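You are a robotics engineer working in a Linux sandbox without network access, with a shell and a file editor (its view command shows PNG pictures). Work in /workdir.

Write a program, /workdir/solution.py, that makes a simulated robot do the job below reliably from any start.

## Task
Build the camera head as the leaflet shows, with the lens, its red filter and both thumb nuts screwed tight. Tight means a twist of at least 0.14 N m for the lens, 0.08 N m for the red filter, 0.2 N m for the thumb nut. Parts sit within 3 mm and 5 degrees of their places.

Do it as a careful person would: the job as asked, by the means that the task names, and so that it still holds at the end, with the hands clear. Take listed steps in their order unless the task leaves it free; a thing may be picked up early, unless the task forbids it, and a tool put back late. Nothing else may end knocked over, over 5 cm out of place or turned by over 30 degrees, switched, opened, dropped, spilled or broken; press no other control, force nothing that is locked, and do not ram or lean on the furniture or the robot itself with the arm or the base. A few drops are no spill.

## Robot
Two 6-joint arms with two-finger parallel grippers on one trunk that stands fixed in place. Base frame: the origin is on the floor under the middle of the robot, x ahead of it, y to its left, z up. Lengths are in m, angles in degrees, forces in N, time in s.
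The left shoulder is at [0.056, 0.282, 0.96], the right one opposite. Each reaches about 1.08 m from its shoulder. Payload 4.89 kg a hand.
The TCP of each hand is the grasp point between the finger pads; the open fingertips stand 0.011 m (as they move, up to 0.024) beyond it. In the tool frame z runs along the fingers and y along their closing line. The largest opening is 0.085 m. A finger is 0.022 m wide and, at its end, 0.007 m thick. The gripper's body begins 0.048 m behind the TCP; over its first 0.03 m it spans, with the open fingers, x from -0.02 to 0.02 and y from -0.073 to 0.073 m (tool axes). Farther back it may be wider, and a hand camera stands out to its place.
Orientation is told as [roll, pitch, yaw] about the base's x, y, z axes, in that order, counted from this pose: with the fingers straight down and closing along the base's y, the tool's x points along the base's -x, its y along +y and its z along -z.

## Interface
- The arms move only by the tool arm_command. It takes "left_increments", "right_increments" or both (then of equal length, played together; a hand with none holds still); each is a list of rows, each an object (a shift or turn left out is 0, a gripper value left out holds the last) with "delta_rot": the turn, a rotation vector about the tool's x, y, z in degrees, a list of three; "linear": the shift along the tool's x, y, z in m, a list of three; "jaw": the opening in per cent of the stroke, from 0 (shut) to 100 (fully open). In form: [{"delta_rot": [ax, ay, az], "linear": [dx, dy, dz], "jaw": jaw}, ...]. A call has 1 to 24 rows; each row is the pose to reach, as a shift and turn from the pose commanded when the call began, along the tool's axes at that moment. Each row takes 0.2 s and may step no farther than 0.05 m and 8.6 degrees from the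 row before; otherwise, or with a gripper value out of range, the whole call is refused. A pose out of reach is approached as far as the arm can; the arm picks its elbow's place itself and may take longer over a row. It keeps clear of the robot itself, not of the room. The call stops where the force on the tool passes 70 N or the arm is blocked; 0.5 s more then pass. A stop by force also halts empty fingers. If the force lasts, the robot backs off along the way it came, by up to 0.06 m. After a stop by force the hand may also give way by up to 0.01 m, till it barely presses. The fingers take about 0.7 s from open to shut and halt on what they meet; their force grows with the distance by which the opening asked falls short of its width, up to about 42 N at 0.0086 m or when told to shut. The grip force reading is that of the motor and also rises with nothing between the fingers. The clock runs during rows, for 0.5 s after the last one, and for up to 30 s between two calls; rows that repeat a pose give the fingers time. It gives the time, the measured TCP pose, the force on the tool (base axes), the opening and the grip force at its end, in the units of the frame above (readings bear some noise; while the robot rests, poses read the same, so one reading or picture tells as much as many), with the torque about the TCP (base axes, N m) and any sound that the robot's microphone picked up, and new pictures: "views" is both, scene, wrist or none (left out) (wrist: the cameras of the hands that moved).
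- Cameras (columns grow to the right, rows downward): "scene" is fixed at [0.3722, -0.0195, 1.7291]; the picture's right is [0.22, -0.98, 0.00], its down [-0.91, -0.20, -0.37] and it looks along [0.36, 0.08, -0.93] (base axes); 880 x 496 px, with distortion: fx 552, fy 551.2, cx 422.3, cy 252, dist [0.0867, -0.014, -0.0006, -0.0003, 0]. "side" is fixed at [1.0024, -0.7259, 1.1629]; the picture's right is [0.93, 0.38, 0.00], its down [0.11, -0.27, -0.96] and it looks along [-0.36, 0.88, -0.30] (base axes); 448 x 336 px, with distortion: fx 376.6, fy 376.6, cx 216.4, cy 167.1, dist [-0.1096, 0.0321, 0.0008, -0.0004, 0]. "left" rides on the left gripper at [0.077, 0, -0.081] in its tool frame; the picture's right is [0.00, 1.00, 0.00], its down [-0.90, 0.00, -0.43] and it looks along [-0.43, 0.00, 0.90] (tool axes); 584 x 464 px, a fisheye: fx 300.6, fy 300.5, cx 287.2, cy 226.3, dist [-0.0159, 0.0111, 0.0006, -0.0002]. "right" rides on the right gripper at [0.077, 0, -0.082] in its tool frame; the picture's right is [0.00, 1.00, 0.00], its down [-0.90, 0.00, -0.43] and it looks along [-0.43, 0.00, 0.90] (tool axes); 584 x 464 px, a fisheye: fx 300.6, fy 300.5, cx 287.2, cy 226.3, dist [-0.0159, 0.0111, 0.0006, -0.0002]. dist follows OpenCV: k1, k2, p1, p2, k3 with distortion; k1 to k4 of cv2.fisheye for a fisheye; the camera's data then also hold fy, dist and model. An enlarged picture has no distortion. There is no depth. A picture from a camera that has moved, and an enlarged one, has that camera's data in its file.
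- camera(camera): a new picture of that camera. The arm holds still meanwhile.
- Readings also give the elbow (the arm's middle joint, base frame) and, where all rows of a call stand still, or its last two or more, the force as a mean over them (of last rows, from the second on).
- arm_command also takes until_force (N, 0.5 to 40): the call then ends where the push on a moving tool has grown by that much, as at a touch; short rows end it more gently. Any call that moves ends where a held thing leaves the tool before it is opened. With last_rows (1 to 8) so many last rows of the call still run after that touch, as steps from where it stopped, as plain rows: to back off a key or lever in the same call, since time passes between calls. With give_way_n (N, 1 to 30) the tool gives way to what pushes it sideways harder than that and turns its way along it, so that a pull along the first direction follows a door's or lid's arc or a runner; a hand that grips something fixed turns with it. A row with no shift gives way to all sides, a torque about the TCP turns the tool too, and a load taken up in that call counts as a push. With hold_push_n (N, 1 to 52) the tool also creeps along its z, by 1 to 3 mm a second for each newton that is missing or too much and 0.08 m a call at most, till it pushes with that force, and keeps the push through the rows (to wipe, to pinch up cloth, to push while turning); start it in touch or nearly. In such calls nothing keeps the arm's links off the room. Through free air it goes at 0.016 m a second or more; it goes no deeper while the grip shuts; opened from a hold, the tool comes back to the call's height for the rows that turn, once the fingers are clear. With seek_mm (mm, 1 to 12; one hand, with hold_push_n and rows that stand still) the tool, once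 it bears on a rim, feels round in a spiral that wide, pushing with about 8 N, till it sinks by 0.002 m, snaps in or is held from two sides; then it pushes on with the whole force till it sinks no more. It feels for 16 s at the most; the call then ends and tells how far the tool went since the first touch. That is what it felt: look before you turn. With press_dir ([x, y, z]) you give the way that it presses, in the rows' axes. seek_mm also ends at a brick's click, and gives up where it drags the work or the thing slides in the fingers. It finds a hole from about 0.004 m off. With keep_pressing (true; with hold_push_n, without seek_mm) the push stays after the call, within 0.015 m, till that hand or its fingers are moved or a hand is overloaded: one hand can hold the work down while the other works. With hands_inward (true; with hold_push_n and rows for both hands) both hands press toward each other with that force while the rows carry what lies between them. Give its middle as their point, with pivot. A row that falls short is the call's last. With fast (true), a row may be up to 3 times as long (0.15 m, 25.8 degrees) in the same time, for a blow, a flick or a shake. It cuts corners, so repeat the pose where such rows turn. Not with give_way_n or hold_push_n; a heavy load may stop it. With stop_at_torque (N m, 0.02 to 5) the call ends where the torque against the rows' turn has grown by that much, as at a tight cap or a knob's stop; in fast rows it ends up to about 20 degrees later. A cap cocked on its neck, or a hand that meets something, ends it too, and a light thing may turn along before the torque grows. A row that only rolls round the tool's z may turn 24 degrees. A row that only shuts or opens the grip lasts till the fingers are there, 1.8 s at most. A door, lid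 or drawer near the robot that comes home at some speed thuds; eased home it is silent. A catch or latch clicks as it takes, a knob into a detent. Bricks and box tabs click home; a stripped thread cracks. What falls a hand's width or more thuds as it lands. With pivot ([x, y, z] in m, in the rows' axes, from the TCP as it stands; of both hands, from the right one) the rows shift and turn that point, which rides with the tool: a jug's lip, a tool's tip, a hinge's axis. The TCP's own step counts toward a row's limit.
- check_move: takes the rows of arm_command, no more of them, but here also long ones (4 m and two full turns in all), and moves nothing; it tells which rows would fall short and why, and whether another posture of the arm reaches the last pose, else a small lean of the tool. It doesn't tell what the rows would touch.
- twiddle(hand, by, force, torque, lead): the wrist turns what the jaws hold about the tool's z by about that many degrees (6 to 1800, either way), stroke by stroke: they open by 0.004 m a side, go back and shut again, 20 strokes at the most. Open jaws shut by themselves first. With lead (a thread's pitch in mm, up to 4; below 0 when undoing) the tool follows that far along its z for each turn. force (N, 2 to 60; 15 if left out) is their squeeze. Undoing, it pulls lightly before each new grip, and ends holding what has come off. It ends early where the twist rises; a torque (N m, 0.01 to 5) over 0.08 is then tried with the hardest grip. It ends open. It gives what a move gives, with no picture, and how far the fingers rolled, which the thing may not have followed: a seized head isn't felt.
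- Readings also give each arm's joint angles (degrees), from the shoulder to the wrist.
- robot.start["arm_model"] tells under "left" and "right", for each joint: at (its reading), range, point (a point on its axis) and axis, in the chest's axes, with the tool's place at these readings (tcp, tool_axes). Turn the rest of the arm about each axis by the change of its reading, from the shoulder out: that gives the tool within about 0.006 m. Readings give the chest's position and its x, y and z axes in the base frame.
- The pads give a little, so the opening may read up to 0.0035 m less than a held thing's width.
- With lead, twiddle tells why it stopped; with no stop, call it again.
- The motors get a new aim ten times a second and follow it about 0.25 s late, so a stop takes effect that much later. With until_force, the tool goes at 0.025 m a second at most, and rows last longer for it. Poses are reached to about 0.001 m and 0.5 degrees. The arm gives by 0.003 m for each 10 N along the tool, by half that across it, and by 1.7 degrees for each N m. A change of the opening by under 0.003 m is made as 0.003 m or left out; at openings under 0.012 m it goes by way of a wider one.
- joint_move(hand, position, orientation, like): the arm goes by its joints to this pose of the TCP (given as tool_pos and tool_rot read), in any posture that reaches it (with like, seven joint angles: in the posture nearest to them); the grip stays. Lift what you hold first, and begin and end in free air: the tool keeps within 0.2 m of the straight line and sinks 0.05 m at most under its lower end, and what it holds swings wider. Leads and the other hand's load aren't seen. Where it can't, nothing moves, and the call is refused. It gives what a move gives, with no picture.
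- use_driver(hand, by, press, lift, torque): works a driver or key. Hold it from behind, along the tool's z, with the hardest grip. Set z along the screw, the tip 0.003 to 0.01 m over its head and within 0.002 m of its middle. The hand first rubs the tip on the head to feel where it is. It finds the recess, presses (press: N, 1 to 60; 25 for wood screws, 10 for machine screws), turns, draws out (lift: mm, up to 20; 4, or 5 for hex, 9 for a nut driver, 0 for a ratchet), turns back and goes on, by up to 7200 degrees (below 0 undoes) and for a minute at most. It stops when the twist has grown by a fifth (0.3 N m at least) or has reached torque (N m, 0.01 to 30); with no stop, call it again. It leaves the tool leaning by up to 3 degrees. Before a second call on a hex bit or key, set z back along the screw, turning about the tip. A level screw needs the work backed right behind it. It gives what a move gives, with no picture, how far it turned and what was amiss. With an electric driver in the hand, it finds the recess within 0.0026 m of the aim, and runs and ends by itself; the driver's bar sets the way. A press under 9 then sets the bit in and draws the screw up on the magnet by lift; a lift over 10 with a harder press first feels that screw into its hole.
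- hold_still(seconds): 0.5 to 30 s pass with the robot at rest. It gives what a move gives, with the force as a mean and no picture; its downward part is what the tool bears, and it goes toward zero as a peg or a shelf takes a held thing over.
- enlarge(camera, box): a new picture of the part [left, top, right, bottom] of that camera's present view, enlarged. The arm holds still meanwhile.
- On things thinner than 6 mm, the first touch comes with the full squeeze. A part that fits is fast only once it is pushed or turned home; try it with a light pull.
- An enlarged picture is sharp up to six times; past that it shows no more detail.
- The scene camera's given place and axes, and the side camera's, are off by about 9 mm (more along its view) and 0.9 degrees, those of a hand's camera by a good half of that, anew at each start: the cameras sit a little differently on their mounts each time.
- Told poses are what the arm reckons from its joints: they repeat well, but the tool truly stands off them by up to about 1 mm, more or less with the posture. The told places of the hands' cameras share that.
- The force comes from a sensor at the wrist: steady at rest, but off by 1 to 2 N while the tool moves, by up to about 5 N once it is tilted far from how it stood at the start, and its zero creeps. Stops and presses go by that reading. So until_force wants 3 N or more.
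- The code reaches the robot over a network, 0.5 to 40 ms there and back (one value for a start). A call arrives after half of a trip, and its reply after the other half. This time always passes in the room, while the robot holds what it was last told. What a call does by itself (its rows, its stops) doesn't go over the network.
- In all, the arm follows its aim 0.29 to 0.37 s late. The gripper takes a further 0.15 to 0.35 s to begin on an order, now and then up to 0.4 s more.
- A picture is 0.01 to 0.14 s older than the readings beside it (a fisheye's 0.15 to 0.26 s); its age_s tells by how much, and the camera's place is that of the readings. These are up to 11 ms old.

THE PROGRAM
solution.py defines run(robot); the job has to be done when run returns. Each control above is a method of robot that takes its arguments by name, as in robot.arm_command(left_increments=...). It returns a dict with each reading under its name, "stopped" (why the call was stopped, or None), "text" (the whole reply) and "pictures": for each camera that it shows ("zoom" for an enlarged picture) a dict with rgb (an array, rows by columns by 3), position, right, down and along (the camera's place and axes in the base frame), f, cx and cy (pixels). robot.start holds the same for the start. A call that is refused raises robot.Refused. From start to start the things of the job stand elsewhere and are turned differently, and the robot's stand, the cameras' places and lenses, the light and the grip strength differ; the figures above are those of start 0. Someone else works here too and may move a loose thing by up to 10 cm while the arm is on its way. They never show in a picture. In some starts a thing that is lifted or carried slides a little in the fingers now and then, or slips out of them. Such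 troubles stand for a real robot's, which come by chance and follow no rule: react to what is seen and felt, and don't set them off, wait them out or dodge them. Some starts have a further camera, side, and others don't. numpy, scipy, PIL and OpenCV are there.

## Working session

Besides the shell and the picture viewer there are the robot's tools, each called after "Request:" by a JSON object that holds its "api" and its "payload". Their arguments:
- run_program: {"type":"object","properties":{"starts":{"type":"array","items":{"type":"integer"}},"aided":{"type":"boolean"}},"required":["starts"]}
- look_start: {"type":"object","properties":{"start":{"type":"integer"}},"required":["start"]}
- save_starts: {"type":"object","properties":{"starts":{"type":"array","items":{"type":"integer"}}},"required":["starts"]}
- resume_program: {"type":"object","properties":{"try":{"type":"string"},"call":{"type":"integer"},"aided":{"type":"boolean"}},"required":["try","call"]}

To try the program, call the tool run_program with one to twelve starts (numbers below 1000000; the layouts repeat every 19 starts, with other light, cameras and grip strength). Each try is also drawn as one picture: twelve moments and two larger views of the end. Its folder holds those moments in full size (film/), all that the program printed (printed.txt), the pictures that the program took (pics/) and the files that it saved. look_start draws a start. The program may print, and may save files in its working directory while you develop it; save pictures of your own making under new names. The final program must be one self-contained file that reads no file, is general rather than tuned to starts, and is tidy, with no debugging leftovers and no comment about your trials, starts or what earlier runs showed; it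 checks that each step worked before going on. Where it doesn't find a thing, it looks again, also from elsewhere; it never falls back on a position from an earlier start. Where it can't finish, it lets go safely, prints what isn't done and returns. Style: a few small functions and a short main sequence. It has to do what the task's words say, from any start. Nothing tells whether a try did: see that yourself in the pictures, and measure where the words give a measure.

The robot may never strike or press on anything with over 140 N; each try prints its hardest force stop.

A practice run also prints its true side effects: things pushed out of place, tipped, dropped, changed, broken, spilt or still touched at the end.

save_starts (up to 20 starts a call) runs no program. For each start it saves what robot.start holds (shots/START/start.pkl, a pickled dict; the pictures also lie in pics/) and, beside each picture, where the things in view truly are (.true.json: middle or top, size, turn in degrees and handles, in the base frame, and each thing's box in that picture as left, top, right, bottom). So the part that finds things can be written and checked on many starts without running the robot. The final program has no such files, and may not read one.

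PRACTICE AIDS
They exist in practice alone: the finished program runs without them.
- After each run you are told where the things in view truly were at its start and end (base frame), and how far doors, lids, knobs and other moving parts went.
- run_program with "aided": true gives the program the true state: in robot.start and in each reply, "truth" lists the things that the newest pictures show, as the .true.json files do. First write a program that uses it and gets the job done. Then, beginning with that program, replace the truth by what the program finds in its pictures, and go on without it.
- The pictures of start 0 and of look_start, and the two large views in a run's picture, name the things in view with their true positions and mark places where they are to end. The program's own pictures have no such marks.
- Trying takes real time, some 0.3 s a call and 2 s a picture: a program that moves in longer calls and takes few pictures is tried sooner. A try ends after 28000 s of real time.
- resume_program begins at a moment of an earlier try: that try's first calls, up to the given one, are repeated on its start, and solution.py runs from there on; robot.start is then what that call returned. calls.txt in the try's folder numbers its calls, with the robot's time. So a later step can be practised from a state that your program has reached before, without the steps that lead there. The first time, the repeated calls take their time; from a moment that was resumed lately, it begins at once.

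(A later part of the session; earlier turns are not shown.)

```bash
cd /workdir && ls && ls src dev && wc -l src/*.py && cat dev/mk.sh && cat dev/lg2.sh
```

```text
dev
pics
runs
shots
solution.py
src
start0
dev:
base.py
cal.pkl
cal0.py
cal1.py
dims.py
ed.py
exp1.py
exp10.py
exp11.py
exp12.py
exp13.py
exp14.py
exp15.py
exp16.py
exp17.py
exp18.py
exp2.py
exp3.py
exp4.py
exp5.py
exp6.py
exp7.py
exp8.py
exp9.py
exp_common.py
exp_common2.py
hook.py
lg.sh
lg2.sh
m0.png
m1.png
m2.png
mk.sh
mont.py
off.py
sheet.py
sheet2.py
solution_033.py
src_027
t1.py
t10.py
t11.py
t12.py
t13.py
t14.py
t15.py
t16.py
t17.py
t18.py
t19.py
t2.py
t20.py
t21.py
t22.py
t23.py
t3.py
t4.py
t5.py
t6.py
t7.py
t8.py
t9.py
truth.pkl
v.png
v2.png
vis0.py

src:
a_head.py
b_shapes.py
b_vision.py
c_hand.py
d_bench.py
e_find.py
f_handle.py
g_build.py
h_main.py
   97 src/a_head.py
  131 src/b_shapes.py
  157 src/b_vision.py
  161 src/c_hand.py
  117 src/d_bench.py
  228 src/e_find.py
  191 src/f_handle.py
  108 src/g_build.py
   56 src/h_main.py
 1246 total
cd /workdir; cat src/*.py $@ > solution.py; python3 -c "import ast;ast.parse(open('solution.py').read())"; date
# very brief log: one line per part
for d in "$@"; do echo "=== $d"; python3 - $d <<'PY'
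import re,sys
out=''
for l in open('/workdir/runs/'+sys.argv[1]+'/log.txt'):
    s=l.strip(); n=lambda t:[float(x) for x in re.findall(r'-?\d+\.?\d*(?:e-?\d+)?',t)]
    if s.startswith('agree board'): out+=' board '+s.split()[-1]
    elif s.startswith('fit '): out+=' '+s[4:]
    elif s.startswith('measure'): out+=' M:%s%s;'%(s.split()[1][:4],'' if 'True' in s else ' NO')
    elif s.startswith('grip'): out+=' G%s/l%s/o%s'%(s.split()[1][0],s.split()[5],s.split()[3])
    elif s.startswith('best'): out+=' b'+re.search(r'\d\.\d\d',s).group()
    elif s.startswith('held'): v=n(s); out+=' h(%.1f %.1f %.1f|%.0f %.0f)'%tuple(v[:5])
    elif s.startswith('body moved') and n(s)[0]>1.2: out+=' BODY%.1f'%n(s)[0]
    elif s.startswith('inserted'): out+=' in(%.1f %.1f %.1f)'%tuple(n(s)[:3])
    elif s.startswith('confirmed'): out+=' ok%+.1f'%(best-n(s)[2])
    elif '!! Failed' in s: out+=' \n   !!'+s[9:150]+'\n  '
    elif s.startswith('== '):
        if 'installed' in s or 'surveyed' in s: print(out,'@',s.split()[-3],'t',t); out=''
    elif s.startswith('#') and ' view ' not in s:
        t=s.split()[1][1:]; stop=re.search(r' g-?\d+ ?(.*?)( \{|$)',s).group(1).strip()
        if 'twiddle' in s: out+=' T%s:%s%s'%(re.search(r"torque': ([\d.]{1,4})",s).group(1),re.search(r"rolled': (-?\d+)",s).group(1),'!' if 'torque asked' in s else stop and '['+stop+']')
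        elif 'seek_mm' in s: out+=' SEEK'
        elif 'feel<insert' in s: out+=' f' if stop else ' f-'; g=re.search(r' g(\d+)',s).group(1); out+='g'+g
        elif 'feel<set' in s: out+=' down' if stop else ' down(no touch)'
        elif stop: out+=' STOP[%s %s]'%(s.split()[2],stop[:80])
    if s.startswith('best'): best=n(s[s.index('['):])[2]
print(out)
PY
done
```

```bash
cd /workdir && cat src/a_head.py src/b_shapes.py src/b_vision.py
```

```text
"""Builds the camera head: lens, red filter, two spacers, ring light, two thumb nuts."""
from collections import namedtuple
from contextlib import suppress
from copy import copy
from functools import cache
from itertools import cycle, product, tee

import cv2
import numpy as np
from scipy.optimize import least_squares
from scipy.spatial.transform import Rotation

MM = 0.001
X, Y, Z = np.eye(3)
FINGERS_DOWN = np.diag([-1.0, 1.0, -1.0])


class Failed(Exception):
    """A step did not work."""


# ---------------------------------------------------------------- geometry

def unit(v):
    return v / (np.linalg.norm(v, axis=-1, keepdims=True) + 1e-12)


def norm(v):
    return np.linalg.norm(v, axis=-1)


def cross(a, b):
    return np.array([a[1] * b[2] - a[2] * b[1], a[2] * b[0] - a[0] * b[2], a[0] * b[1] - a[1] * b[0]])


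def turn(vector):
    """Rotation matrix of a rotation vector in degrees."""
    return cv2.Rodrigues(np.radians(np.asarray(vector, float)))[0]


def turn_of(matrix):
    return Rotation.from_matrix(matrix).as_rotvec(degrees=True)


def angle(a, b):
    return np.degrees(np.arctan2(norm(cross(a, b)), a @ b))


def swing(a, b):
    """The shortest rotation vector that takes direction a to b."""
    axis = cross(a, b)
    return unit(axis if norm(axis) > 1e-9 else cross(a, [0.6, 0.8, 0.1])) * angle(a, b)


def heading(v):
    return np.degrees(np.arctan2(v[1], v[0]))


def level(degrees):
    return turn(Z * degrees) @ X


def wrap(degrees):
    return (degrees + 180) % 360 - 180


class Pose(namedtuple("Pose", "p R")):
    """A rigid placing: origin p and axes R."""

    def __matmul__(self, other):
        return Pose(self.p + self.R @ other.p, self.R @ other.R)

    def __call__(self, points):
        return np.asarray(points) @ self.R.T + self.p

    def inverse(self):
        return Pose(-self.R.T @ self.p, self.R.T)

    def moved(self, shift):
        return Pose(self.p + shift, self.R)

    def nudged(self, step):
        """Shifted (mm) and turned (degrees) along its own axes."""
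        return self @ Pose(step[:3] * MM, turn(step[3:]))

    @property
    def axis(self):
        return self.R[:, 2]


def upright(place, yaw=0.0):
    return Pose(np.asarray(place, float), turn(Z * yaw))


def fingers_down(yaw):
    return turn(Z * yaw) @ FINGERS_DOWN


# ---------------------------------------------------------------- shapes

class Lathe:
    """A solid of revolution; its profile lists (radius, height) in mm."""
    CELL = 0.1 * MM

    def __init__(self, profile, x=0, y=0):
        self.profile, self.origin = np.array(profile) * MM, np.array([x, y, 0]) * MM
        self.radius, (self.foot, self.top) = self.profile[:, 0].max(), np.sort(self.profile[:, 1])[[0, -1]]
        cells = np.round((self.profile - [0, self.foot]) / self.CELL + [0, 2]).astype(np.int32)
        section = cv2.fillPoly(np.zeros(cells.max(0)[::-1] + 3, np.uint8), [cells], 1)
        self.section = cv2.erode(section, np.ones((3, 3), np.uint8)) > 0

    def contains(self, points):
        x, y, z = np.moveaxis(points - self.origin, -1, 0)
        row = np.clip((z - self.foot) / self.CELL + 2.5, 0, self.section.shape[0] - 1)
        column = np.minimum(np.hypot(x, y) / self.CELL + 0.5, self.section.shape[1] - 1)
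        return self.section[row.astype(int), column.astype(int)]

    def distance(self, points):
        x, y, z = np.moveaxis(points - self.origin, -1, 0)
        return outside(np.stack([np.hypot(x, y) - self.radius, np.maximum(self.foot - z, z - self.top)], -1))

    def edges(self, eye, gap):
        """Points and directions of its circles and of its flanks as seen from eye."""
        for radius, z in self.profile[self.profile[:, 0] > 0]:
            a = np.linspace(0, 2 * np.pi, int(2 * np.pi * radius / gap) + 12, endpoint=False)
            yield self.origin + np.c_[radius * np.cos(a), radius * np.sin(a), z + 0 * a], np.c_[-np.sin(a), np.cos(a), 0 * a]
        eye = eye - self.origin
        for (radius, low), (upper_radius, high) in zip(self.profile, self.profile[1:]):
            if radius == upper_radius and high - low > gap and 0 < radius < norm(eye[:2]):
                for side in (1, -1):
                    rim = self.origin + radius * level(heading(eye) + side * np.degrees(np.arccos(radius / norm(eye[:2]))))
                    yield line(rim + Z * low, rim + Z * high, gap)


class Block:
    """A box between two corners, given in mm."""

    def __init__(self, low, high):
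        self.origin, self.half = np.add(high, low) * MM / 2, np.subtract(high, low) * MM / 2

    def contains(self, points):
        return (abs(points - self.origin) < self.half - 0.1 * MM).all(-1)

    def distance(self, points):
        return outside(abs(points - self.origin) - self.half)

    def edges(self, eye, gap):
        for along, signs in product(range(3), product((1, -1), repeat=2)):
            yield line(*(self.origin + self.half * np.insert(signs, along, end) for end in (-1, 1)), gap)


def outside(excess):
    return norm(np.maximum(excess, 0)) + np.minimum(excess.max(-1), 0)


def line(start, end, gap):
    count = int(norm(end - start) / gap) + 1
    return start + np.outer((np.arange(count) + 0.5) / count, end - start), np.tile(unit(end - start), (count, 1))


class Shape:
    def __init__(self, name, solids, size, grip=0):
        """size is its width and height, grip the length below its top that the pads may take (mm)."""
        self.name, self.solids = name, solids
        self.width, self.height, self.grip = size[0] * MM, size[1] * MM, grip * MM
        self.middle = Z * self.height / 2
        self.freedoms = [X, Y] if len(solids) == 1 else [X, Y, Z]
        self.hull = np.vstack([points for solid in solids for points, _ in solid.edges(Z, self.width / 20)])
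        self.reach = norm(self.hull - self.middle).max()

    def about(self, middle, R):
        """Its pose with that middle and those axes."""
        return Pose(middle - R @ self.middle, R)

    def flipped(self, pose):
        """The pose turned end for end."""
        return self.about(pose(self.middle), pose.R @ turn(X * 180))

    def joined(self, other, place):
        """This shape with the other one set on it at place."""
        added = [copy(solid) for solid in other.solids]
        for solid in added:
            solid.origin = solid.origin + place
        return Shape(self.name, self.solids + added, (self.width / MM, self.height / MM))

    def distance(self, points):
        return np.min([solid.distance(points) for solid in self.solids], 0)

    def outline(self, eye, gap):
        """The points and directions of the edges that show from eye."""
        points, directions = map(np.vstack, zip(*(edge for solid in self.solids for edge in solid.edges(eye, gap))))
        rays = points[:, None] + unit(eye - points)[:, None] * np.geomspace(0.3 * MM, 2 * self.reach, 28)[:, None]
        hidden = np.any([solid.contains(rays).any(1) for solid in self.solids], 0)
        return points[~hidden], directions[~hidden]


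BOARD_TOP = 0.75
STUD_OFFSET, STUD_TOP, PLATE_TOP, MOUNT_TOP = 60 * MM, 113 * MM, 12 * MM, 57.7 * MM
STUDS = [Lathe([(0, 12), (3, 12), (3, 111.5), (2, 113), (0, 113)], x) for x in (60, -60)]
BOARD = Shape("board", [Block((-310, -160, -10), (310, 160, 0))], (320, 0))
PEGS = Shape("pegs", [Lathe([(0, 0), (3, 0), (3, 18), (0, 18)], x, 90) for x in (-170, -240)], (6, 18))
SURROUNDINGS = Shape("table and walls", [Block((-2000, -2000, -200), (2000, 2000, -10)), Block((-2000, 450, 0), (2000, 900, 2000)),
                                         Block((-2000, -100, 0), (-720, 450, 2000)), Block((650, -2000, 0), (2000, 450, 300))], (4000, 0))
LEAFLET = Shape("leaflet", [Block((-210, 0, 0), (210, 0.5, 303))], (303, 303))
EASEL = Shape("leaflet and stand", [Block((-212, -2, 0), (212, 170, 308))], (303, 303))
BODY = Shape("camera body", [Block((-77.4, -41.7, 4), (77.4, 41.7, 11.4)), Block((-21.7, -21.7, 12), (21.7, 21.7, 48.3)),
                             Lathe([(13, 48), (17, 48), (17, 57.4), (13, 57.4)])] + STUDS, (84, 113))
STUD_TIP = Shape("stud tip", [Lathe([(0, -9), (3, -9), (3, -1.5), (2, 0), (0, 0)])], (6, 0))
MOUNT_RIM = Shape("mount rim", [Lathe([(17, -0.3), (13.05, -0.3)])], (34, 0))
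MARKS = [(STUD_TIP, np.array([STUD_OFFSET, 0, STUD_TOP])), (STUD_TIP, np.array([-STUD_OFFSET, 0, STUD_TOP])), (MOUNT_RIM, Z * MOUNT_TOP)]
LENS = Shape("lens", [Lathe([(0, 0), (11.5, 0), (12.5, 0.9), (12.5, 4.5), (16, 4.5), (17.5, 6), (17.5, 44.1), (17.1, 44.5),
                             (15.2, 44.5), (15.2, 40.5), (0, 40.5)])], (35, 44.5), 18)
FILTER = Shape("red filter", [Lathe([(0, 0), (15, 0), (15, 3.5), (18, 3.5), (18, 11.5), (17.5, 12), (14.4, 12),
                                     (14.4, 10.6), (0, 10.6)])], (36, 12), 7.5)
SPACER = Shape("spacer", [Lathe([(3.5, 0), (7, 0), (7, 85.7), (3.5, 85.7)])], (14, 86), 26)
RING = Shape("ring light", [Lathe([(21.9, 0), (38.8, 0), (38.8, 17.2), (37.5, 17.7), (21.9, 17.7)]),
                            Block((38, -10.8, 12), (72, 10.8, 18)), Block((-72, -10.8, 12), (-38, 10.8, 18)),
                            Lathe([(3.6, 18)], 60), Lathe([(3.6, 18)], -60)], (78, 18), 15)
NUT = Shape("thumb nut", [Lathe([(3.3, 0), (7.5, 0), (7.5, 4), (12.5, 4.3), (12.5, 14.5), (12, 15), (3.9, 15),
                                 (3.3, 14.4)])], (25, 15), 11)


# Where a part's foot ends on the body and at what height it first meets its seat (m); pitch (mm) and least twist (N m) of its thread.
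Seat = namedtuple("Seat", "shape place entry pitch twist", defaults=(0, 0))
SEATS = [Seat(LENS, Z * 53.9 * MM, MOUNT_TOP, 0.8, 0.14), Seat(FILTER, Z * 94.8 * MM, 98.3 * MM, 0.75, 0.08),
         *(Seat(SPACER, stud.origin + Z * PLATE_TOP, STUD_TOP) for stud in STUDS), Seat(RING, Z * 86 * MM, 101 * MM),
         *(Seat(NUT, stud.origin + Z * 104 * MM, STUD_TOP, 1.0, 0.2) for stud in STUDS)]


# ---------------------------------------------------------------- seeing

def camera_pose(picture):
    axes = np.c_[picture["right"], picture["down"], picture["along"]]
    return Pose(np.array(picture["position"]), Rotation.from_matrix(axes).as_matrix())


class View:
    """An undistorted picture. Its camera sits at mount on carrier, the tool or the room."""

    def __init__(self, image, f, centre, carrier, mount=upright((0, 0, 0))):
        self.image, self.f, self.centre, self.carrier, self.mount = image, f, centre, carrier, mount

    @classmethod
    def of(cls, picture, *placing):
        image = np.sqrt(picture["rgb"].astype(np.float32) / 255)
        return cls(image, picture["f"], np.array([picture["cx"], picture["cy"]]), *placing)

    @property
    def camera(self):
        return self.carrier @ self.mount

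    def pixels(self, points):
        seen = self.camera.inverse()(points)
        return seen[..., :2] / seen[..., 2:] * self.f + self.centre

    def levelled(self, middle, grain, half=0):
        """The view as if it looked straight down: grain metres a pixel, half pixels to each side of middle."""
        offset = (self.camera.p - middle) / grain
        flat = View(None, offset[2], half + offset[:2] * [1, -1], Pose(self.camera.p, np.diag([1.0, -1, -1])))
        if half:
            corners = middle + grain * half * np.array([(1, 1, 0), (1, -1, 0), (-1, 1, 0), (-1, -1, 0)])
            warp = cv2.getPerspectiveTransform(*(np.float32(view.pixels(corners)) for view in (self, flat)))
            smooth = cv2.GaussianBlur(self.image, (0, 0), max(0.3, 0.4 * grain * self.scale(middle)))
            flat.image = cv2.warpPerspective(smooth, warp, (2 * half + 1,) * 2, borderValue=(np.nan,) * 3)
        return flat

    def scale(self, point):
        """Pixels per metre at point."""
        return self.f / self.camera.inverse()(point)[2]

    def shows(self, pixels):
        return ((pixels > 3) & (pixels < np.array(self.image.shape[1::-1]) - 4)).all(-1)

    def outline(self, shape, pose, gap):
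        """Edge points of the shape with their pixels and their normals in the picture."""
        points, directions = shape.outline(pose.inverse()(self.camera.p), gap)
        pixels = self.pixels(pose(points))
        along = unit(self.pixels(pose(points + directions * 0.1 * MM)) - pixels)
        return points, pixels, along[:, ::-1] * [1, -1]

    def nearest_edges(self, pixels, normals, reach):
        """Offset along each normal to the likeliest edge within reach (pixels), and its weight."""
        blur = max(0.9, reach / 7)
        offsets = np.arange(-reach - 2 * blur, reach + 2 * blur, blur / 2)
        image = cv2.GaussianBlur(self.image, (0, 0), blur)
        grids = [(pixels[:, None] + offsets[:, None] * normals[:, None] + side * blur * normals[:, None, ::-1] * [1, -1])
                 .astype(np.float32) for side in (-2, 0, 2)]
        profile = np.mean([cv2.remap(image, grid, None, cv2.INTER_CUBIC, borderMode=cv2.BORDER_REPLICATE) for grid in grids], 0)
        slope, offsets = norm(profile[:, 2:] - profile[:, :-2]), offsets[2:-2]
        before, at, after = slope[:, :-2], slope[:, 1:-1], slope[:, 2:]
        merit = ((at > before) & (at >= after)) * at / (at + 0.04) * np.exp(-1.4 * (offsets / reach) ** 2)
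        best = np.arange(len(pixels)), merit.argmax(1)
        finer = np.clip((before - after)[best] / ((before - 2 * at + after)[best] - 1e-9) / 2, -1, 1)
        weight = (merit[best] > 0) * at[best] ** 2 / (at[best] ** 2 + 0.015 ** 2)
        return offsets[best[1]] + finer * blur / 2, weight


def edge_terms(view, shape, pose, reach):
    """How far the edges in view lie off (mm), their weights, and how a change of pose moves them."""
    points, pixels, normals = view.outline(shape, pose, shape.width / 30)
    offsets, weights = view.nearest_edges(pixels, normals, max(2.5, reach * MM * view.scale(pose(shape.middle))))
    seen = view.camera.inverse()(pose(points))
    pull = np.c_[normals, -(normals * seen[:, :2]).sum(1) / seen[:, 2]] @ view.camera.R.T @ pose.R
    slopes = np.c_[pull, np.cross(points - shape.middle, pull) * np.radians(1) / MM]
    shown = view.shows(pixels)
    return (offsets * seen[:, 2] / view.f / MM)[shown], weights[shown], slopes[shown]


def fit(shape, pose, views, leeway, reaches=(2, 2, 1.2, 0.8, 0.5, 0.35, 0.35)):
    """Draws the shape onto the edges in the views; leeway is the doubt in each of its six freedoms (mm, degrees)."""
    stiffness, total = 1 / (np.array(leeway) + 1e-4) ** 2, np.zeros(6)
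    for reach in reaches:
        offsets, weights, slopes = map(np.concatenate, zip(*(edge_terms(view, shape, pose, reach) for view in views)))
        step = np.zeros(6)
        for spread in reach * np.array([0.7, 0.5, 0.35, 0.25, 0.25]):
            weighted = slopes.T * weights / (spread ** 2 + (offsets - slopes @ step) ** 2) / 10
            step = np.linalg.solve(weighted @ slopes + np.diag(stiffness), weighted @ offsets - stiffness * total)
        total += step
        pose = shape.about(*Pose(pose(shape.middle), pose.R).nudged(step))
    return pose


def agreement(shape, pose, views, within=0.35):
    """The share of the shape's edges that the views show within so many mm."""
    offsets, weights, _ = map(np.concatenate, zip(*(edge_terms(view, shape, pose, 2 * within) for view in views)))
    return weights @ np.exp(-(offsets / within) ** 2) / max(len(weights), 20)


def best_fit(shape, guesses, views, leeway):
    """Fits all guesses, then the best one turned about its axis too, where that shows; gives agreement and pose."""
    def best(starts):
        return max((fit(shape, start, views, leeway) for start in starts), key=lambda pose: agreement(shape, pose, views))

    pose = best(guesses)
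    pose = best(pose @ upright((0, 0, 0), yaw) for yaw in (range(-24, 25, 4) if shape is RING else [0]))
    return agreement(shape, pose, views), pose


def edge_field(image):
    """Edge directions as doubled angles, so that dark on light and light on dark count alike."""
    image = cv2.GaussianBlur(image, (0, 0), 0.7)
    gx, gy = cv2.Sobel(image, -1, 1, 0) / 8, cv2.Sobel(image, -1, 0, 1) / 8
    field = np.dstack([(gx * gx - gy * gy).sum(2), 2 * (gx * gy).sum(2)])
    return np.nan_to_num(cv2.GaussianBlur(field / (norm(field)[..., None] + 0.02 ** 2), (0, 0), 0.7))


def search(shape, guesses, view, radius, grain):
    """Slides each guess, all with one middle, by up to radius; gives their best scores and the middles there."""
    middle = guesses[0](shape.middle)
    outlines = [view.levelled(middle, grain).outline(shape, guess, 2 * grain)[1:] for guess in guesses]
    slack, half = int(radius / grain) + 1, int(max(abs(pixels).max() for pixels, _ in outlines)) + 2
    field = edge_field(view.levelled(middle, grain, slack + half).image)
    scores, middles = [], []
    for pixels, normals in outlines:
        columns, rows = np.round(pixels + half).astype(int).T
        template = np.zeros((2 * half + 1, 2 * half + 1, 2), np.float32)
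        doubled = np.c_[normals[:, 0] ** 2 - normals[:, 1] ** 2, 2 * normals.prod(1)]
        template[rows, columns] = doubled / (1.1 + doubled @ doubled.mean(0))[:, None]  # rare directions weigh more
        _, score, _, at = cv2.minMaxLoc(cv2.matchTemplate(field, template, cv2.TM_CCORR))
        scores.append(score / norm(template).sum())
        middles.append(middle + grain * np.array([at[0] - slack, slack - at[1], 0]))
    return np.array(scores), np.array(middles)


def meeting(views, points):
    """The point nearest to the cameras' rays through the points."""
    rays = unit(points - [view.camera.p for view in views])
    across = np.eye(3) - rays[:, :, None] * rays[:, None] + 1e-3 * np.outer(Z, Z)
    return np.linalg.solve(across.sum(0), (across @ points[..., None]).sum(0)[:, 0])


def recognise(shape, middle, turns, views, radius, grain, freedoms=()):
    """The best of the turns for a shape near middle, refined about its own axes in freedoms: score and pose."""
    coarseness = 8
    for _ in range(12):
        guesses = [shape.about(middle, R) for R in turns]
        scores, middles = map(np.array, zip(*(search(shape, guesses, view, radius, grain) for view in views)))
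        best = scores.sum(0).argmax()
        middle, R, radius = meeting(views, middles[:, best]), turns[best], min(radius, 6 * grain)
        coarseness /= 2 if best == 0 else 1
        if coarseness < 1:
            break
        step = np.degrees(coarseness * grain / shape.reach)
        turns = [R] + [R @ turn(axis * step * sign) for axis in freedoms for sign in (1, -1)]
    return scores[:, best].mean(), shape.about(middle, R)
```

```bash
cd /workdir && cat src/c_hand.py src/d_bench.py src/e_find.py
```

```text
# ---------------------------------------------------------------- the arms

UPPER_ARM, FOREARM, WRIST_SIDE, WRIST_LINK, WRIST_TO_TCP = 0.425, 0.392, 0.134, 0.1, 0.242
STROKE = 0.085
CAMERA_MOUNT = Pose(np.array([0.077, 0, -0.0815]), turn(-Y * 25.5) @ turn(Z * 90))
Posture = namedtuple("Posture", "elbow knee bend wrist roll")


def fingertip(opening):
    """How far the fingertips stand beyond the TCP; they swing on an arc."""
    return np.sqrt(0.057 ** 2 - (opening / 2 - 0.005) ** 2) - 0.0326


@cache
def hand_balls(opening):
    """Balls (x, y, z, radius) in the tool's axes that cover fingers, gripper and camera."""
    tip, pad = fingertip(opening), opening / 2
    balls = [(x, side * (pad + y), tip - z, 0) for x in (-0.011, -0.004, 0.004, 0.011) for y in (0, 0.0075)
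             for z in (0, 0.01, 0.02, 0.03) for side in (1, -1)]
    for side, share in product((1, -1), (0, 0.33, 0.67, 1)):
        balls.append((0, side * np.interp(share, (0, 1), (pad + 0.014, 0.056)), np.interp(share, (0, 1), (tip - 0.045, -0.08)), 0.017))
    balls += [(0, 0, z, 0.044) for z in (-0.092, -0.12, -0.15, -0.18)]
    return np.array(balls + [(0.081, 0, -0.094, 0.032), (0.052, 0, -0.108, 0.016), (-0.045, 0, -0.088, 0.03)])


class Hand:
    def __init__(self, robot, side):
        self.robot, self.side = robot, side
        self.sign = 1 if side == "left" else -1
        self.shoulder = np.add(robot.start["arm_model"][side]["point"][0], robot.start["chest position"])
        self.fisheye = robot.start["pictures"][side]
        self.mount = CAMERA_MOUNT
        self.home = Pose(np.array([0.36, 0.53 * self.sign, 1.15]), FINGERS_DOWN)
        self.read(robot.start)

    def read(self, reply):
        own = lambda name: np.array(reply[f"{self.side}_{name}"])
        self.tool = Pose(own("tool_pos"), Rotation.from_euler("xyz", own("tool_rot"), True).as_matrix() @ FINGERS_DOWN)
        self.opening = float(own("gripper_width"))
        return reply

    def posture(self, tool, reserve=0.008):
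        """Elbow, wrist points and wrist roll for a tool pose, or None out of reach."""
        wrist = tool.p - WRIST_TO_TCP * tool.axis
        ray = wrist - self.shoulder
        if norm(ray[:2]) < 0.2:
            return None
        across = level(heading(ray) + 90 + self.sign * np.degrees(np.arcsin(WRIST_SIDE / norm(ray[:2]))))
        link = cross(tool.axis, across)
        bend = wrist - WRIST_LINK * unit(link)
        knee = bend + self.sign * WRIST_SIDE * across
        span = norm(knee - self.shoulder)
        roll = np.degrees(np.arctan2(link @ tool.R[:, 1], -link @ tool.R[:, 0]))
        fold = self.sign * across @ tool.axis
        if not (-0.95 < fold < 0.8 and 0.2 < span < UPPER_ARM + FOREARM - reserve and abs(roll) < 168):
            return None
        chord = (knee - self.shoulder) / span
        along = (span ** 2 + UPPER_ARM ** 2 - FOREARM ** 2) / (2 * span)
        elbow = self.shoulder + along * chord + np.sqrt(UPPER_ARM ** 2 - along ** 2) * cross(chord, across)
        return Posture(elbow, knee, bend, wrist, roll)

    def balls(self, tool, opening):
        """Balls (x, y, z, radius) that cover hand and arm, or None out of reach."""
        posture = self.posture(tool)
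        if posture is None:
            return None
        elbow, knee, bend, wrist, _ = posture
        arm = [wrist + 0.02 * tool.axis, wrist - 0.02 * tool.axis, bend, (bend + knee) / 2, *np.linspace(knee, elbow, 6),
               *np.linspace(elbow, self.shoulder, 5) + bend - knee]
        hand = hand_balls(round(opening, 3))
        return np.c_[np.vstack([tool(hand[:, :3]), arm]), np.r_[hand[:, 3], [0.065] * len(arm)]]

    def shortfall(self, tool, reserve=0.008):
        """The least shift towards the shoulder, of some centimetres at most, that brings a tool pose within reach."""
        shifts = np.outer(np.arange(0, 0.045, 0.002), -level(heading(tool.p - self.shoulder)))
        return next((shift for shift in shifts if self.posture(tool.moved(shift), reserve)), shifts[0])

    def outward(self, point):
        """The axis about which fingers at that point lean away from the shoulder."""
        return level(heading(point - self.shoulder) - 90)

    def split(self, tool):
        """A tool pose as place, lean and yaw, the yaw counted as the wrist has to wind."""
        lean = swing(-Z, tool.axis)
        yaw = heading(-(turn(-lean) @ tool.R)[:, 0])
        posture = self.posture(tool, 0)
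        ahead = heading(tool.p - self.shoulder) - (posture.roll if posture else 0)
        return np.r_[tool.p, lean, ahead + wrap(yaw - ahead)]

    @staticmethod
    def path(a, b, step=0.04):
        """Tool poses between two split ones, eased in and out."""
        count = max(norm(b[:3] - a[:3]) / step, (norm(b[3:6] - a[3:6]) + abs(b[6] - a[6])) / 8)
        pace = np.minimum(np.arange(1, int(count) + 4), 2.0)
        pace = np.minimum(pace, pace[::-1])
        mixes = [a + (b - a) * share for share in np.cumsum(pace) / pace.sum()] if count > 1e-3 else [b]
        return [Pose(m[:3], turn(m[3:6]) @ fingers_down(m[6])) for m in mixes]

    def command(self, rows, **options):
        """Plays the rows; gives the reason if they were stopped."""
        stopped = self.read(self.robot.arm_command(**{f"{self.side}_increments": rows}, **options))["stopped"]
        if stopped and "left the tool" in stopped:
            raise Failed("it slipped out of the fingers")
        return stopped

    def play(self, poses):
        for first in range(0, len(poses), 22):
            back = self.tool.inverse()
            steps = [back @ pose for pose in poses[first:first + 22]]
            rows = [{"linear": s.p.tolist(), "delta_rot": turn_of(s.R).tolist()} for s in steps]
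            stopped = self.command(rows + rows[-1:] * 2)
            if stopped:
                raise Failed(stopped)

    def move(self, goal, step=0.04):
        self.play(self.path(self.split(self.tool), self.split(goal), step))

    def holds(self, shape):
        return -0.0045 < self.opening - shape.width < 0.002

    def rest(self):
        self.read(self.robot.hold_still(seconds=1))

    def twiddle(self, by, lead, torque):
        """Turns what is between the fingers; gives how far they rolled and whether the twist rose to torque."""
        reply = self.read(self.robot.twiddle(hand=self.side, by=by, force=15, lead=lead, torque=float(torque)))
        return abs(reply["fingers rolled"]), "twist" in (reply["stopped"] or "")

    def jaws(self, opening):
        self.command([{"jaw": float(np.clip(opening / STROKE, 0, 1) * 100)}])

    def settle(self, goal, point=(0, 0, 0)):
        """Goes to the goal, most exactly with that point of the tool. The arm leaves out tiny steps, so it comes in by longer ones."""
        aside = goal.nudged(np.array([0, 0, -3, 0, 0, 1.5]))
        self.move(goal)
        for _ in range(4):
            if norm(turn_of(self.tool.R.T @ goal.R)) > 0.35:
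                self.play([aside, aside, goal])
        for share in (1, 0.6, 0.5):
            miss = self.tool.R.T @ (goal(point) - self.tool(point))
            if norm(miss) > 0.3 * MM:
                self.command([{"linear": (share * miss - Z * back).tolist()} for back in (0.003, 0.003, 0, 0)])

    def feel(self, shift, force):
        """Goes slowly along shift; tells whether it touched something."""
        rows = min(int(norm(shift) / 0.005) + 1, 24)
        steps = [{"linear": (self.tool.R.T @ shift * (row + 1) / rows).tolist()} for row in range(rows)]
        return bool(self.command(steps, until_force=force))

    def look(self, point, radius):
        """An enlarged picture of what lies within radius of point."""
        seen = (self.tool @ self.mount).inverse()(point)
        focal, size = self.fisheye["f"], self.fisheye["rgb"].shape[1::-1]
        pixel = [self.fisheye["cx"], self.fisheye["cy"]] + unit(seen[:2]) * np.radians(angle(seen, Z)) * focal
        half = focal * max(np.arctan(radius / norm(seen)), 0.165)
        pixel = np.clip(pixel, half / 2, np.array(size) - half / 2)
        box = np.clip([pixel - half, pixel + half], 0, size).astype(int).ravel().tolist()
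        picture = self.robot.enlarge(camera=self.side, box=box)["pictures"]["zoom"]
        return View.of(picture, Pose(self.tool.p, camera_pose(picture).R @ CAMERA_MOUNT.R.T), self.mount)


# ---------------------------------------------------------------- the bench and the way round it

def distance_to(things, points):
    return np.min([shape.distance(pose.inverse()(points)) for shape, pose in things], 0)


class Part:
    """A thing and its pose; held is its pose in the tool's axes while it is carried, pitch that of a thread it is on."""

    def __init__(self, shape, pose=None):
        self.shape, self.pose, self.held, self.pitch = shape, pose, None, 0

    @property
    def middle(self):
        return self.pose(self.shape.middle)


class Bench:
    """What is known of the bench, and the hand that works at it. head is the body's shape with all built onto it so far."""

    def __init__(self, robot):
        self.robot, self.parts, self.head, self.used_spots = robot, [], BODY, []
        self.hand, self.idle = Hand(robot, "right"), Hand(robot, "left")
        self.lookouts = cycle((None, self.hand, None, self.idle))
        self.board = self.body = self.leaflet = None

    @property
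    def load(self):
        return next((part for part in self.parts if part.held), None)

    def things(self, spare=None):
        """Shapes and poses of all that stands on board and table, but for the spared part and the load."""
        parts = [(part.shape, part.pose) for part in self.parts if part.pose and part is not spare and not part.held]
        return [(PEGS, self.board), (self.head, self.body), (EASEL, self.leaflet)] + parts

    def room(self, balls, spare=None):
        """The least distance from the balls (x, y, z, radius) to anything."""
        idle = self.idle.balls(self.idle.home, STROKE)[-30:]
        to_idle = (norm(balls[:, None, :3] - idle[:, :3]) - idle[:, 3] - 0.025).min(1)
        to_things = distance_to([(BOARD, self.board), (SURROUNDINGS, self.board)] + self.things(spare), balls[:, :3])
        return (np.minimum(to_idle, to_things) - balls[:, 3]).min()

    def clearance(self, tools, opening=None, spare=None, laden=True):
        """The least room that arm and load have at these tool poses; below zero out of reach."""
        balls = [self.hand.balls(tool, self.hand.opening if opening is None else opening) for tool in tools]
        if any(some is None for some in balls):
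            return -1
        if laden and self.load:
            hull = self.load.held(self.load.shape.hull[::5])
            balls += [np.c_[tool(hull), np.zeros(len(hull))] for tool in tools]
        return self.room(np.vstack(balls), spare)

    def via(self, end, height, ease, lean):
        """A split pose raised to that height; to stay in reach it is eased towards the board's front or leans outward."""
        hub = self.board([0, -0.1, height])
        return np.r_[end[:2] + ease * (hub[:2] - end[:2]), max(end[2], hub[2]),
                     end[3:6] * (1 - ease) + self.hand.outward(end[:3]) * lean, end[6]]

    def route(self, start, goal):
        """The lowest clear way between two tool poses, if possible with room for a load to slide down in the fingers."""
        ends, ways = [self.hand.split(tool) for tool in (start, goal)], []
        wanted = min(0.026 if self.load else 0.015, self.clearance([start]), self.clearance([goal])) - 0.001
        detours = (0, 0), (0.15, 0), (0, 12), (0, 25), (0.4, 0), (1, 0)
        for (ease, lean), height in product(detours, (0, 0.08, 0.12, 0.16, 0.2, 0.25, 0.32)):
            stops = [ends[0], *(self.via(end, height, ease, lean) for end in ends), ends[1]]
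            legs = [(a, b) for a, b in zip(stops, stops[1:]) if norm(a - b) > 1e-4]
            ways.append((self.clearance([goal] + [tool for leg in legs for tool in self.hand.path(*leg, 0.012)]), legs))
            if ways[-1][0] > wanted:
                break
        room, legs = max(ways, key=lambda way: way[0])
        if room <= min(wanted, wanted / 2):
            raise Failed("no clear way for the arm")
        return [tool for leg in legs for tool in self.hand.path(*leg)]

    def travel(self, goal):
        hand = self.hand
        for _ in range(2):
            hand.play(self.route(hand.tool.moved(hand.shortfall(hand.tool)), goal))
            if norm(hand.tool.p - goal.p) < 0.003:
                break

    def stations(self, point, distance, count, slant=10):
        """Clear tool poses that look at point from unlike sides, as near to slant (degrees from above) as may be."""
        options = []
        for azimuth, tilt in product(range(0, 360, 15), (0, 10, 20, 30, 40, 50)):
            R = turn(Z * azimuth) @ turn(-Y * tilt) @ FINGERS_DOWN
            ray = R @ turn(-Y * 10) @ Z
            tool = Pose(point - ray * distance - R @ CAMERA_MOUNT.p, R)
            posture = self.hand.posture(tool, 0.02)
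            if posture:
                options.append((abs(tilt + 10 - slant) + abs(posture.roll) / 12, tool, ray))
        chosen = []
        for _, tool, ray in sorted(options, key=lambda option: option[0]):
            if len(chosen) < count and all(angle(ray, other) > 24 for _, other in chosen) and self.clearance([tool]) > 0.025:
                chosen.append((tool, ray))
        return [tool for tool, _ in chosen]

    def easiest(self, tools, room=0.008, **options):
        """Of the tool poses that have room, the one that leans and winds the wrist least."""
        tools = [tool for tool in tools if self.clearance([tool], **options) > room]
        if not tools:
            raise Failed("the camera body is out of reach")
        return min(tools, key=lambda tool: angle(tool.axis, -Z) * 20 + abs(self.hand.posture(tool).roll))

    def above(self, place, yaws=(90, -90)):
        """A tool pose at that place on the body, fingers down at one of the yaws, leaning only if it must."""
        point = self.body(place)
        return self.easiest(Pose(point, turn(self.hand.outward(point) * lean) @ self.body.R @ fingers_down(yaw))
                            for lean in range(-30, 45, 5) for yaw in yaws)

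    def views(self, point, radius, distance=0.2, count=2, slant=20):
        """Goes and looks at point from several sides."""
        for tool in self.stations(point, distance, count, slant):
            self.travel(tool)
            yield self.hand.look(point, radius)


# ---------------------------------------------------------------- finding things

def spun(R, span, step):
    """R turned about its z by up to span degrees either way."""
    return [R @ turn(Z * yaw) for yaw in np.arange(-span, span, step)]


def overview(bench, ahead):
    """A view of all that lies ahead: the scene camera's, and every other time that of a raised hand. Parks both hands."""
    for hand in (bench.hand, bench.idle):
        hand.move(hand.tool.moved(Z * 0.03))
        hand.move(hand.home)
    hand = next(bench.lookouts)
    if hand:
        hand.move(Pose(np.array([0.5, 0.15 * hand.sign, 1.22]), FINGERS_DOWN))
        view = hand.look(ahead, 0.55)
        hand.move(hand.home)
        return view
    box = [0, 0, *bench.robot.start["pictures"]["scene"]["rgb"].shape[1::-1]]
    picture = bench.robot.enlarge(camera="scene", box=box)["pictures"]["zoom"]
    return View.of(picture, camera_pose(picture))


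def find_bench(bench):
    """Finds board, body and leaflet roughly, and picks the nearer hand to work with."""
    ahead = np.array([0.7, 0, BOARD_TOP])
    views = [overview(bench, ahead)]
    _, board = recognise(BOARD, ahead, spun(np.eye(3), 90, 2), views, 0.55, 5 * MM, [Z])
    board = board if board.R[:, 1] @ board.p > 0 else board @ upright((0, 0, 0), 180)
    score, body = recognise(BODY, board(BODY.middle), spun(board.R, 90, 6), views, 0.15, 2.5 * MM, [Z])
    if score < 0.45:
        raise Failed("no board with a camera body on it shows")
    leanings = [R @ turn(-X * 30) for R in spun(board.R, 27, 3)]
    _, leaflet = max((recognise(LEAFLET, board([x, 0.3, 0.121]), leanings, views, 0.1, 6 * MM, [Z * 0.87 - Y * 0.5])
                      for x in (-0.15, 0, 0.15)), key=lambda found: found[0])
    bench.board, bench.body, bench.leaflet = board, body, leaflet
    bench.hand, bench.idle = sorted((bench.hand, bench.idle), key=lambda hand: norm(hand.shoulder - body.p) + 0.1 * hand.sign)


def body_in(view, head, body, doubt):
    """The body's pose as one view shows it, of its two alike ways round the one nearer to body; doubt is that in its height (mm)."""
    _, seen = recognise(head, body(head.middle), spun(body.R, 90, 4), [view], 0.12, 1.2 * MM, [Z])
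    seen = fit(head, seen, [view], (8, 8, doubt, doubt / 8, doubt / 8, 2), (4, 4, 3, 3, 2, 1.5, 1, 0.7))
    return upright(seen.p, heading(body.R[:, 0]) + wrap(2 * heading(body.R.T @ seen.R[:, 0])) / 2)


def sight_marks(hand, body, marks):
    """Enlarges each of these marks of the body; gives view, place and pixel of those that show well."""
    for mark, place in marks:
        view = hand.look(body(place), 0.02)
        _, pose = recognise(mark, body(place), [body.R], [view], 4 * MM, 0.2 * MM)
        pose = fit(mark, pose, [view], (1, 1, 0, 0, 0, 0), (0.4, 0.3, 0.25))
        if agreement(mark, pose, [view], 0.25) > 0.45:
            yield view, place, view.pixels(pose.p)


def resect(body, mount, sightings, leeway):
    """The body's pose and the camera's mount that explain the sightings best, and the misfits left (mm)."""
    def misfit(change):
        errors = []
        for view, place, pixel in sightings:
            view.mount, point = mount.nudged(change[6:]), body.nudged(change[:6])(place)
            errors += list((view.pixels(point) - pixel) / view.scale(point) / MM)
        return np.r_[errors, 0.1 * change / (np.array(leeway) + 1e-3)]

    result = least_squares(misfit, np.zeros(12), loss="soft_l1", f_scale=0.1)
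    return body.nudged(result.x[:6]), mount.nudged(result.x[6:]), abs(result.fun[:-12])


def calibrate(bench):
    """Finds how the camera sits on the hand, and the body's pose, from views of the body from far and near."""
    hand, body, sightings = bench.hand, bench.body, []
    bench.parts = [Part(SPACER, bench.board @ upright(peg.origin)) for peg in PEGS.solids]
    leeway = (10, 10, 10, 0.1, 0.1, 3, 10, 10, 10, 1, 1, 1)
    for count, slant in ((2, 20), (1, 50)):
        for view in bench.views(body(Z * 0.07), 0.11, 0.2, count, slant):
            body = body_in(view, BODY, body, 8)
            sightings += sight_marks(hand, body, MARKS)
    body, hand.mount, _ = resect(body, CAMERA_MOUNT, sightings, leeway)
    shift = body.p - bench.body.p
    bench.board, bench.leaflet, bench.body = bench.board.moved(shift), bench.leaflet.moved(shift), body
    for (_, stud), yaws in zip(MARKS, ((0, 20, -20), (180, 160, 200))):
        bench.travel(bench.above(stud + Z * 0.04, yaws))
        sightings += sight_marks(hand, body, MARKS)
    bench.body, hand.mount, misfits = resect(body, CAMERA_MOUNT, sightings, leeway)
    if len(sightings) < 9 or np.median(misfits) > 0.2:
        raise Failed("the views of the camera body disagree")


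def attitudes(shape, tilts, step):
    """Turns of a part with its axis at these tilts from upright, about step degrees apart."""
    if shape is RING:
        return [turn(Z * yaw) @ turn(X * tilt) for tilt in tilts if tilt % 180 == 0 for yaw in range(0, 180, step)]
    return [turn(Z * yaw) @ turn(X * tilt) for tilt in tilts
            for yaw in np.arange(0, 360, step / max(np.sin(np.radians(tilt)), 1e-3))]


def tone(shape, image):
    """How much each pixel looks like the part: brass for a nut, dark for the lens, else unlike the ground."""
    red, green, blue = cv2.split(image)
    ratio = image / (cv2.medianBlur(np.uint8(255 * np.nan_to_num(image, nan=np.nanmedian(image))), 61) + 1.0) * 255
    tones = {NUT: (np.minimum(red, green) - blue) / (green + blue + 0.01) / 0.2, LENS: (1 - ratio[..., 0]) / 0.35}
    return np.nan_to_num(np.clip(tones.get(shape, abs(1 - ratio[..., 1]) / 0.3), 0, 1))


def blot_out(image, view, solid, pose):
    points = pose(np.vstack([points for points, _ in solid.edges(Z, 0.01)]))
    hull = cv2.convexHull(np.int32(view.pixels(points[view.camera.inverse()(points)[:, 2] > 0.02])))
    cv2.fillConvexPoly(image, hull, 0)
    cv2.polylines(image, [hull], True, 0, 3)


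def blobs(bench, shape, seen):
    """Likeness, middle and view of the blobs in the views seen that might be such a part, apart from known things."""
    known = [(solid, part.pose) for part in bench.parts if part.pose and (shape is not NUT or part.shape is NUT)
             for solid in part.shape.solids]
    known += [(LEAFLET.solids[0], bench.leaflet)] + [(solid, bench.body) for solid in bench.head.solids[1:]]
    grain, half = 2 * MM, 100
    for place, view in seen:
        flat = view.levelled(place, grain, half)
        likeness = tone(shape, flat.image)
        for solid, pose in known:
            blot_out(likeness, flat, solid, pose)
        near, far = (cv2.GaussianBlur(likeness, (0, 0), share * shape.width / grain) for share in (0.3, 0.9))
        likeness = 1.2 * near - 2 * far
        for row, column in np.argwhere((likeness == cv2.dilate(likeness, np.ones((15, 15)))) & (likeness > 0.04)):
            yield likeness[row, column], place + [(column - half) * grain, (half - row) * grain, shape.height / 2], view


def candidates(bench, shape, seen):
    """Distinct poses at which a part of that shape may lie, likeliest first. The ring is told by its outline alone."""
    if shape is RING:
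        seeds, radius = [(0, place + shape.middle, view) for place, view in seen], 0.18
    else:
        seeds, radius = sorted(blobs(bench, shape, seen), key=lambda seed: -seed[0])[:40 if shape is SPACER else 12], 0.7 * shape.reach
    found, poses = [], []
    for likeness, middle, view in seeds:
        score, pose = recognise(shape, middle, attitudes(shape, (0, 40, 90, 180), 12), [view], radius,
                                max(1.2 * MM, shape.reach / 40), shape.freedoms)
        found.append((score + likeness / 2, pose))
    for score, pose in sorted(found, key=lambda entry: -entry[0]):
        if score > 0.45 and all(norm(pose(shape.middle) - other(shape.middle)) > 0.02 for other in poses):
            poses.append(pose)
    return poses


def sweep(bench, places):
    """Views from high up of these places (x, y in the board's axes)."""
    places = [bench.board([x, y, 0]) for x, y in places]
    return [(place, view) for place in places for view in bench.views(place, 0.17, 0.35, 1, 10)]


WHOLE_BOARD = [(x, -0.08) for x in (0.3, 0.1, -0.1, -0.3)] + [(x, 0.15) for x in (-0.3, -0.1, 0.1, 0.3)]


def survey(bench):
    """Looks over the board, puts board and leaflet right and finds the loose parts."""
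    seen = sweep(bench, WHOLE_BOARD)
    views = [view for _, view in seen]
    bench.board = fit(BOARD, bench.board, views, (8, 8, 0, 0, 0, 1.5), (12, 8, 5, 3, 2))
    if agreement(BOARD, bench.board, views, 3) < 0.4:
        raise Failed("the board isn't where it seemed to be")
    bench.leaflet = fit(LEAFLET, bench.leaflet, views, (10, 10, 5, 1, 1.5, 1.5), (15, 10, 6, 4, 2))
    bench.parts = [Part(SPACER, bench.board @ upright(peg.origin)) for peg in PEGS.solids]
    for shape in (RING, NUT, NUT, FILTER, LENS):
        bench.parts.append(Part(shape, *candidates(bench, shape, seen)[:1]))
    for part in bench.parts[len(PEGS.solids):]:
        locate(bench, part)


def close_fit(bench, part, middle, R, views):
    """Fits the part from a rough pose; gives its pose and a score, lower if it floats or sinks into things."""
    shape = part.shape
    _, pose = recognise(shape, middle, [R], views, shape.reach / 4, shape.reach / 45, shape.freedoms)
    pose = fit(shape, pose, views, (3, 3, 3, 5, 5, 5 * (shape is RING)), (1.5, 1, 0.7, 0.5, 0.35, 0.35))
    gap = bench.room(np.c_[pose(shape.hull), np.zeros(len(shape.hull))], part)
    return agreement(shape, pose, views) - 0.12 * min(abs(gap) / 0.004, 1) ** 2, pose


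def measure(bench, part):
    """Looks at the part from near and fits it in all attitudes, either end up; tells whether it is there."""
    shape, found = part.shape, [(0, None)]
    views = list(bench.views(part.middle, shape.reach + 0.02))
    for tilts in ((0, 20), (75, 90, 105), (40, 55), (160, 180), (125, 140)):
        turns = attitudes(shape, tilts, 12)
        if turns and len(views) > 1 and max(score for score, _ in found) < 0.62:
            _, rough = recognise(shape, part.middle, turns, views, 0.02, shape.reach / 22, shape.freedoms)
            found += [close_fit(bench, part, rough(shape.middle), rough.R @ turn(X * flip), views) for flip in (0, 180)]
    score, pose = max(found, key=lambda entry: entry[0])
    if score < 0.37:
        return False
    if shape is SPACER and pose.axis[2] < 0:
        pose = shape.flipped(pose)
    if angle(pose.axis, Z) < 4:
        pose = shape.about(pose(shape.middle), turn(swing(pose.axis, Z)) @ pose.R)
        pose = fit(shape, pose, views, (1, 1, 1, 0, 0, shape is RING), (0.5, 0.35))
    part.pose = pose
    return True


def locate(bench, part):
    """Measures the part; where it isn't there, looks round that place, then over the board and the table beside it."""
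    if part.pose and measure(bench, part):
        return
    last = [[bench.board.inverse()(part.middle)[:2]]] if part.pose else []
    for places in last + [WHOLE_BOARD, [(x * 1.5, y * 1.5) for x, y in WHOLE_BOARD]]:
        part.pose = None
        for part.pose in candidates(bench, part.shape, sweep(bench, places))[:3]:
            if measure(bench, part):
                return
    part.pose = None
    raise Failed(f"the {part.shape.name} is nowhere to be seen")


def sight_body(bench, head):
    """Measures the body's pose anew from where the hand is, finely by its bare stud tips; tells how far it had moved."""
    hand, before = bench.hand, bench.body
    view = hand.look(before(Z * 0.06), 0.12)
    body = body_in(view, head, before, 0)
    body = body.moved(Z * (before.p - body.p))
    bare = [(mark, place) for mark, place in MARKS[:2] if head.distance(place + Z * MM) > 0]
    sightings = list(sight_marks(hand, body, bare))
    if bare and not sightings or agreement(head, body, [view], 0.7) < 0.15:
        raise Failed("the camera body doesn't show")
    bench.body = resect(body, hand.mount, sightings, (2, 2, 0, 0, 0, 1) + (0,) * 6)[0]
    return norm(bench.body.p - before.p)
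```

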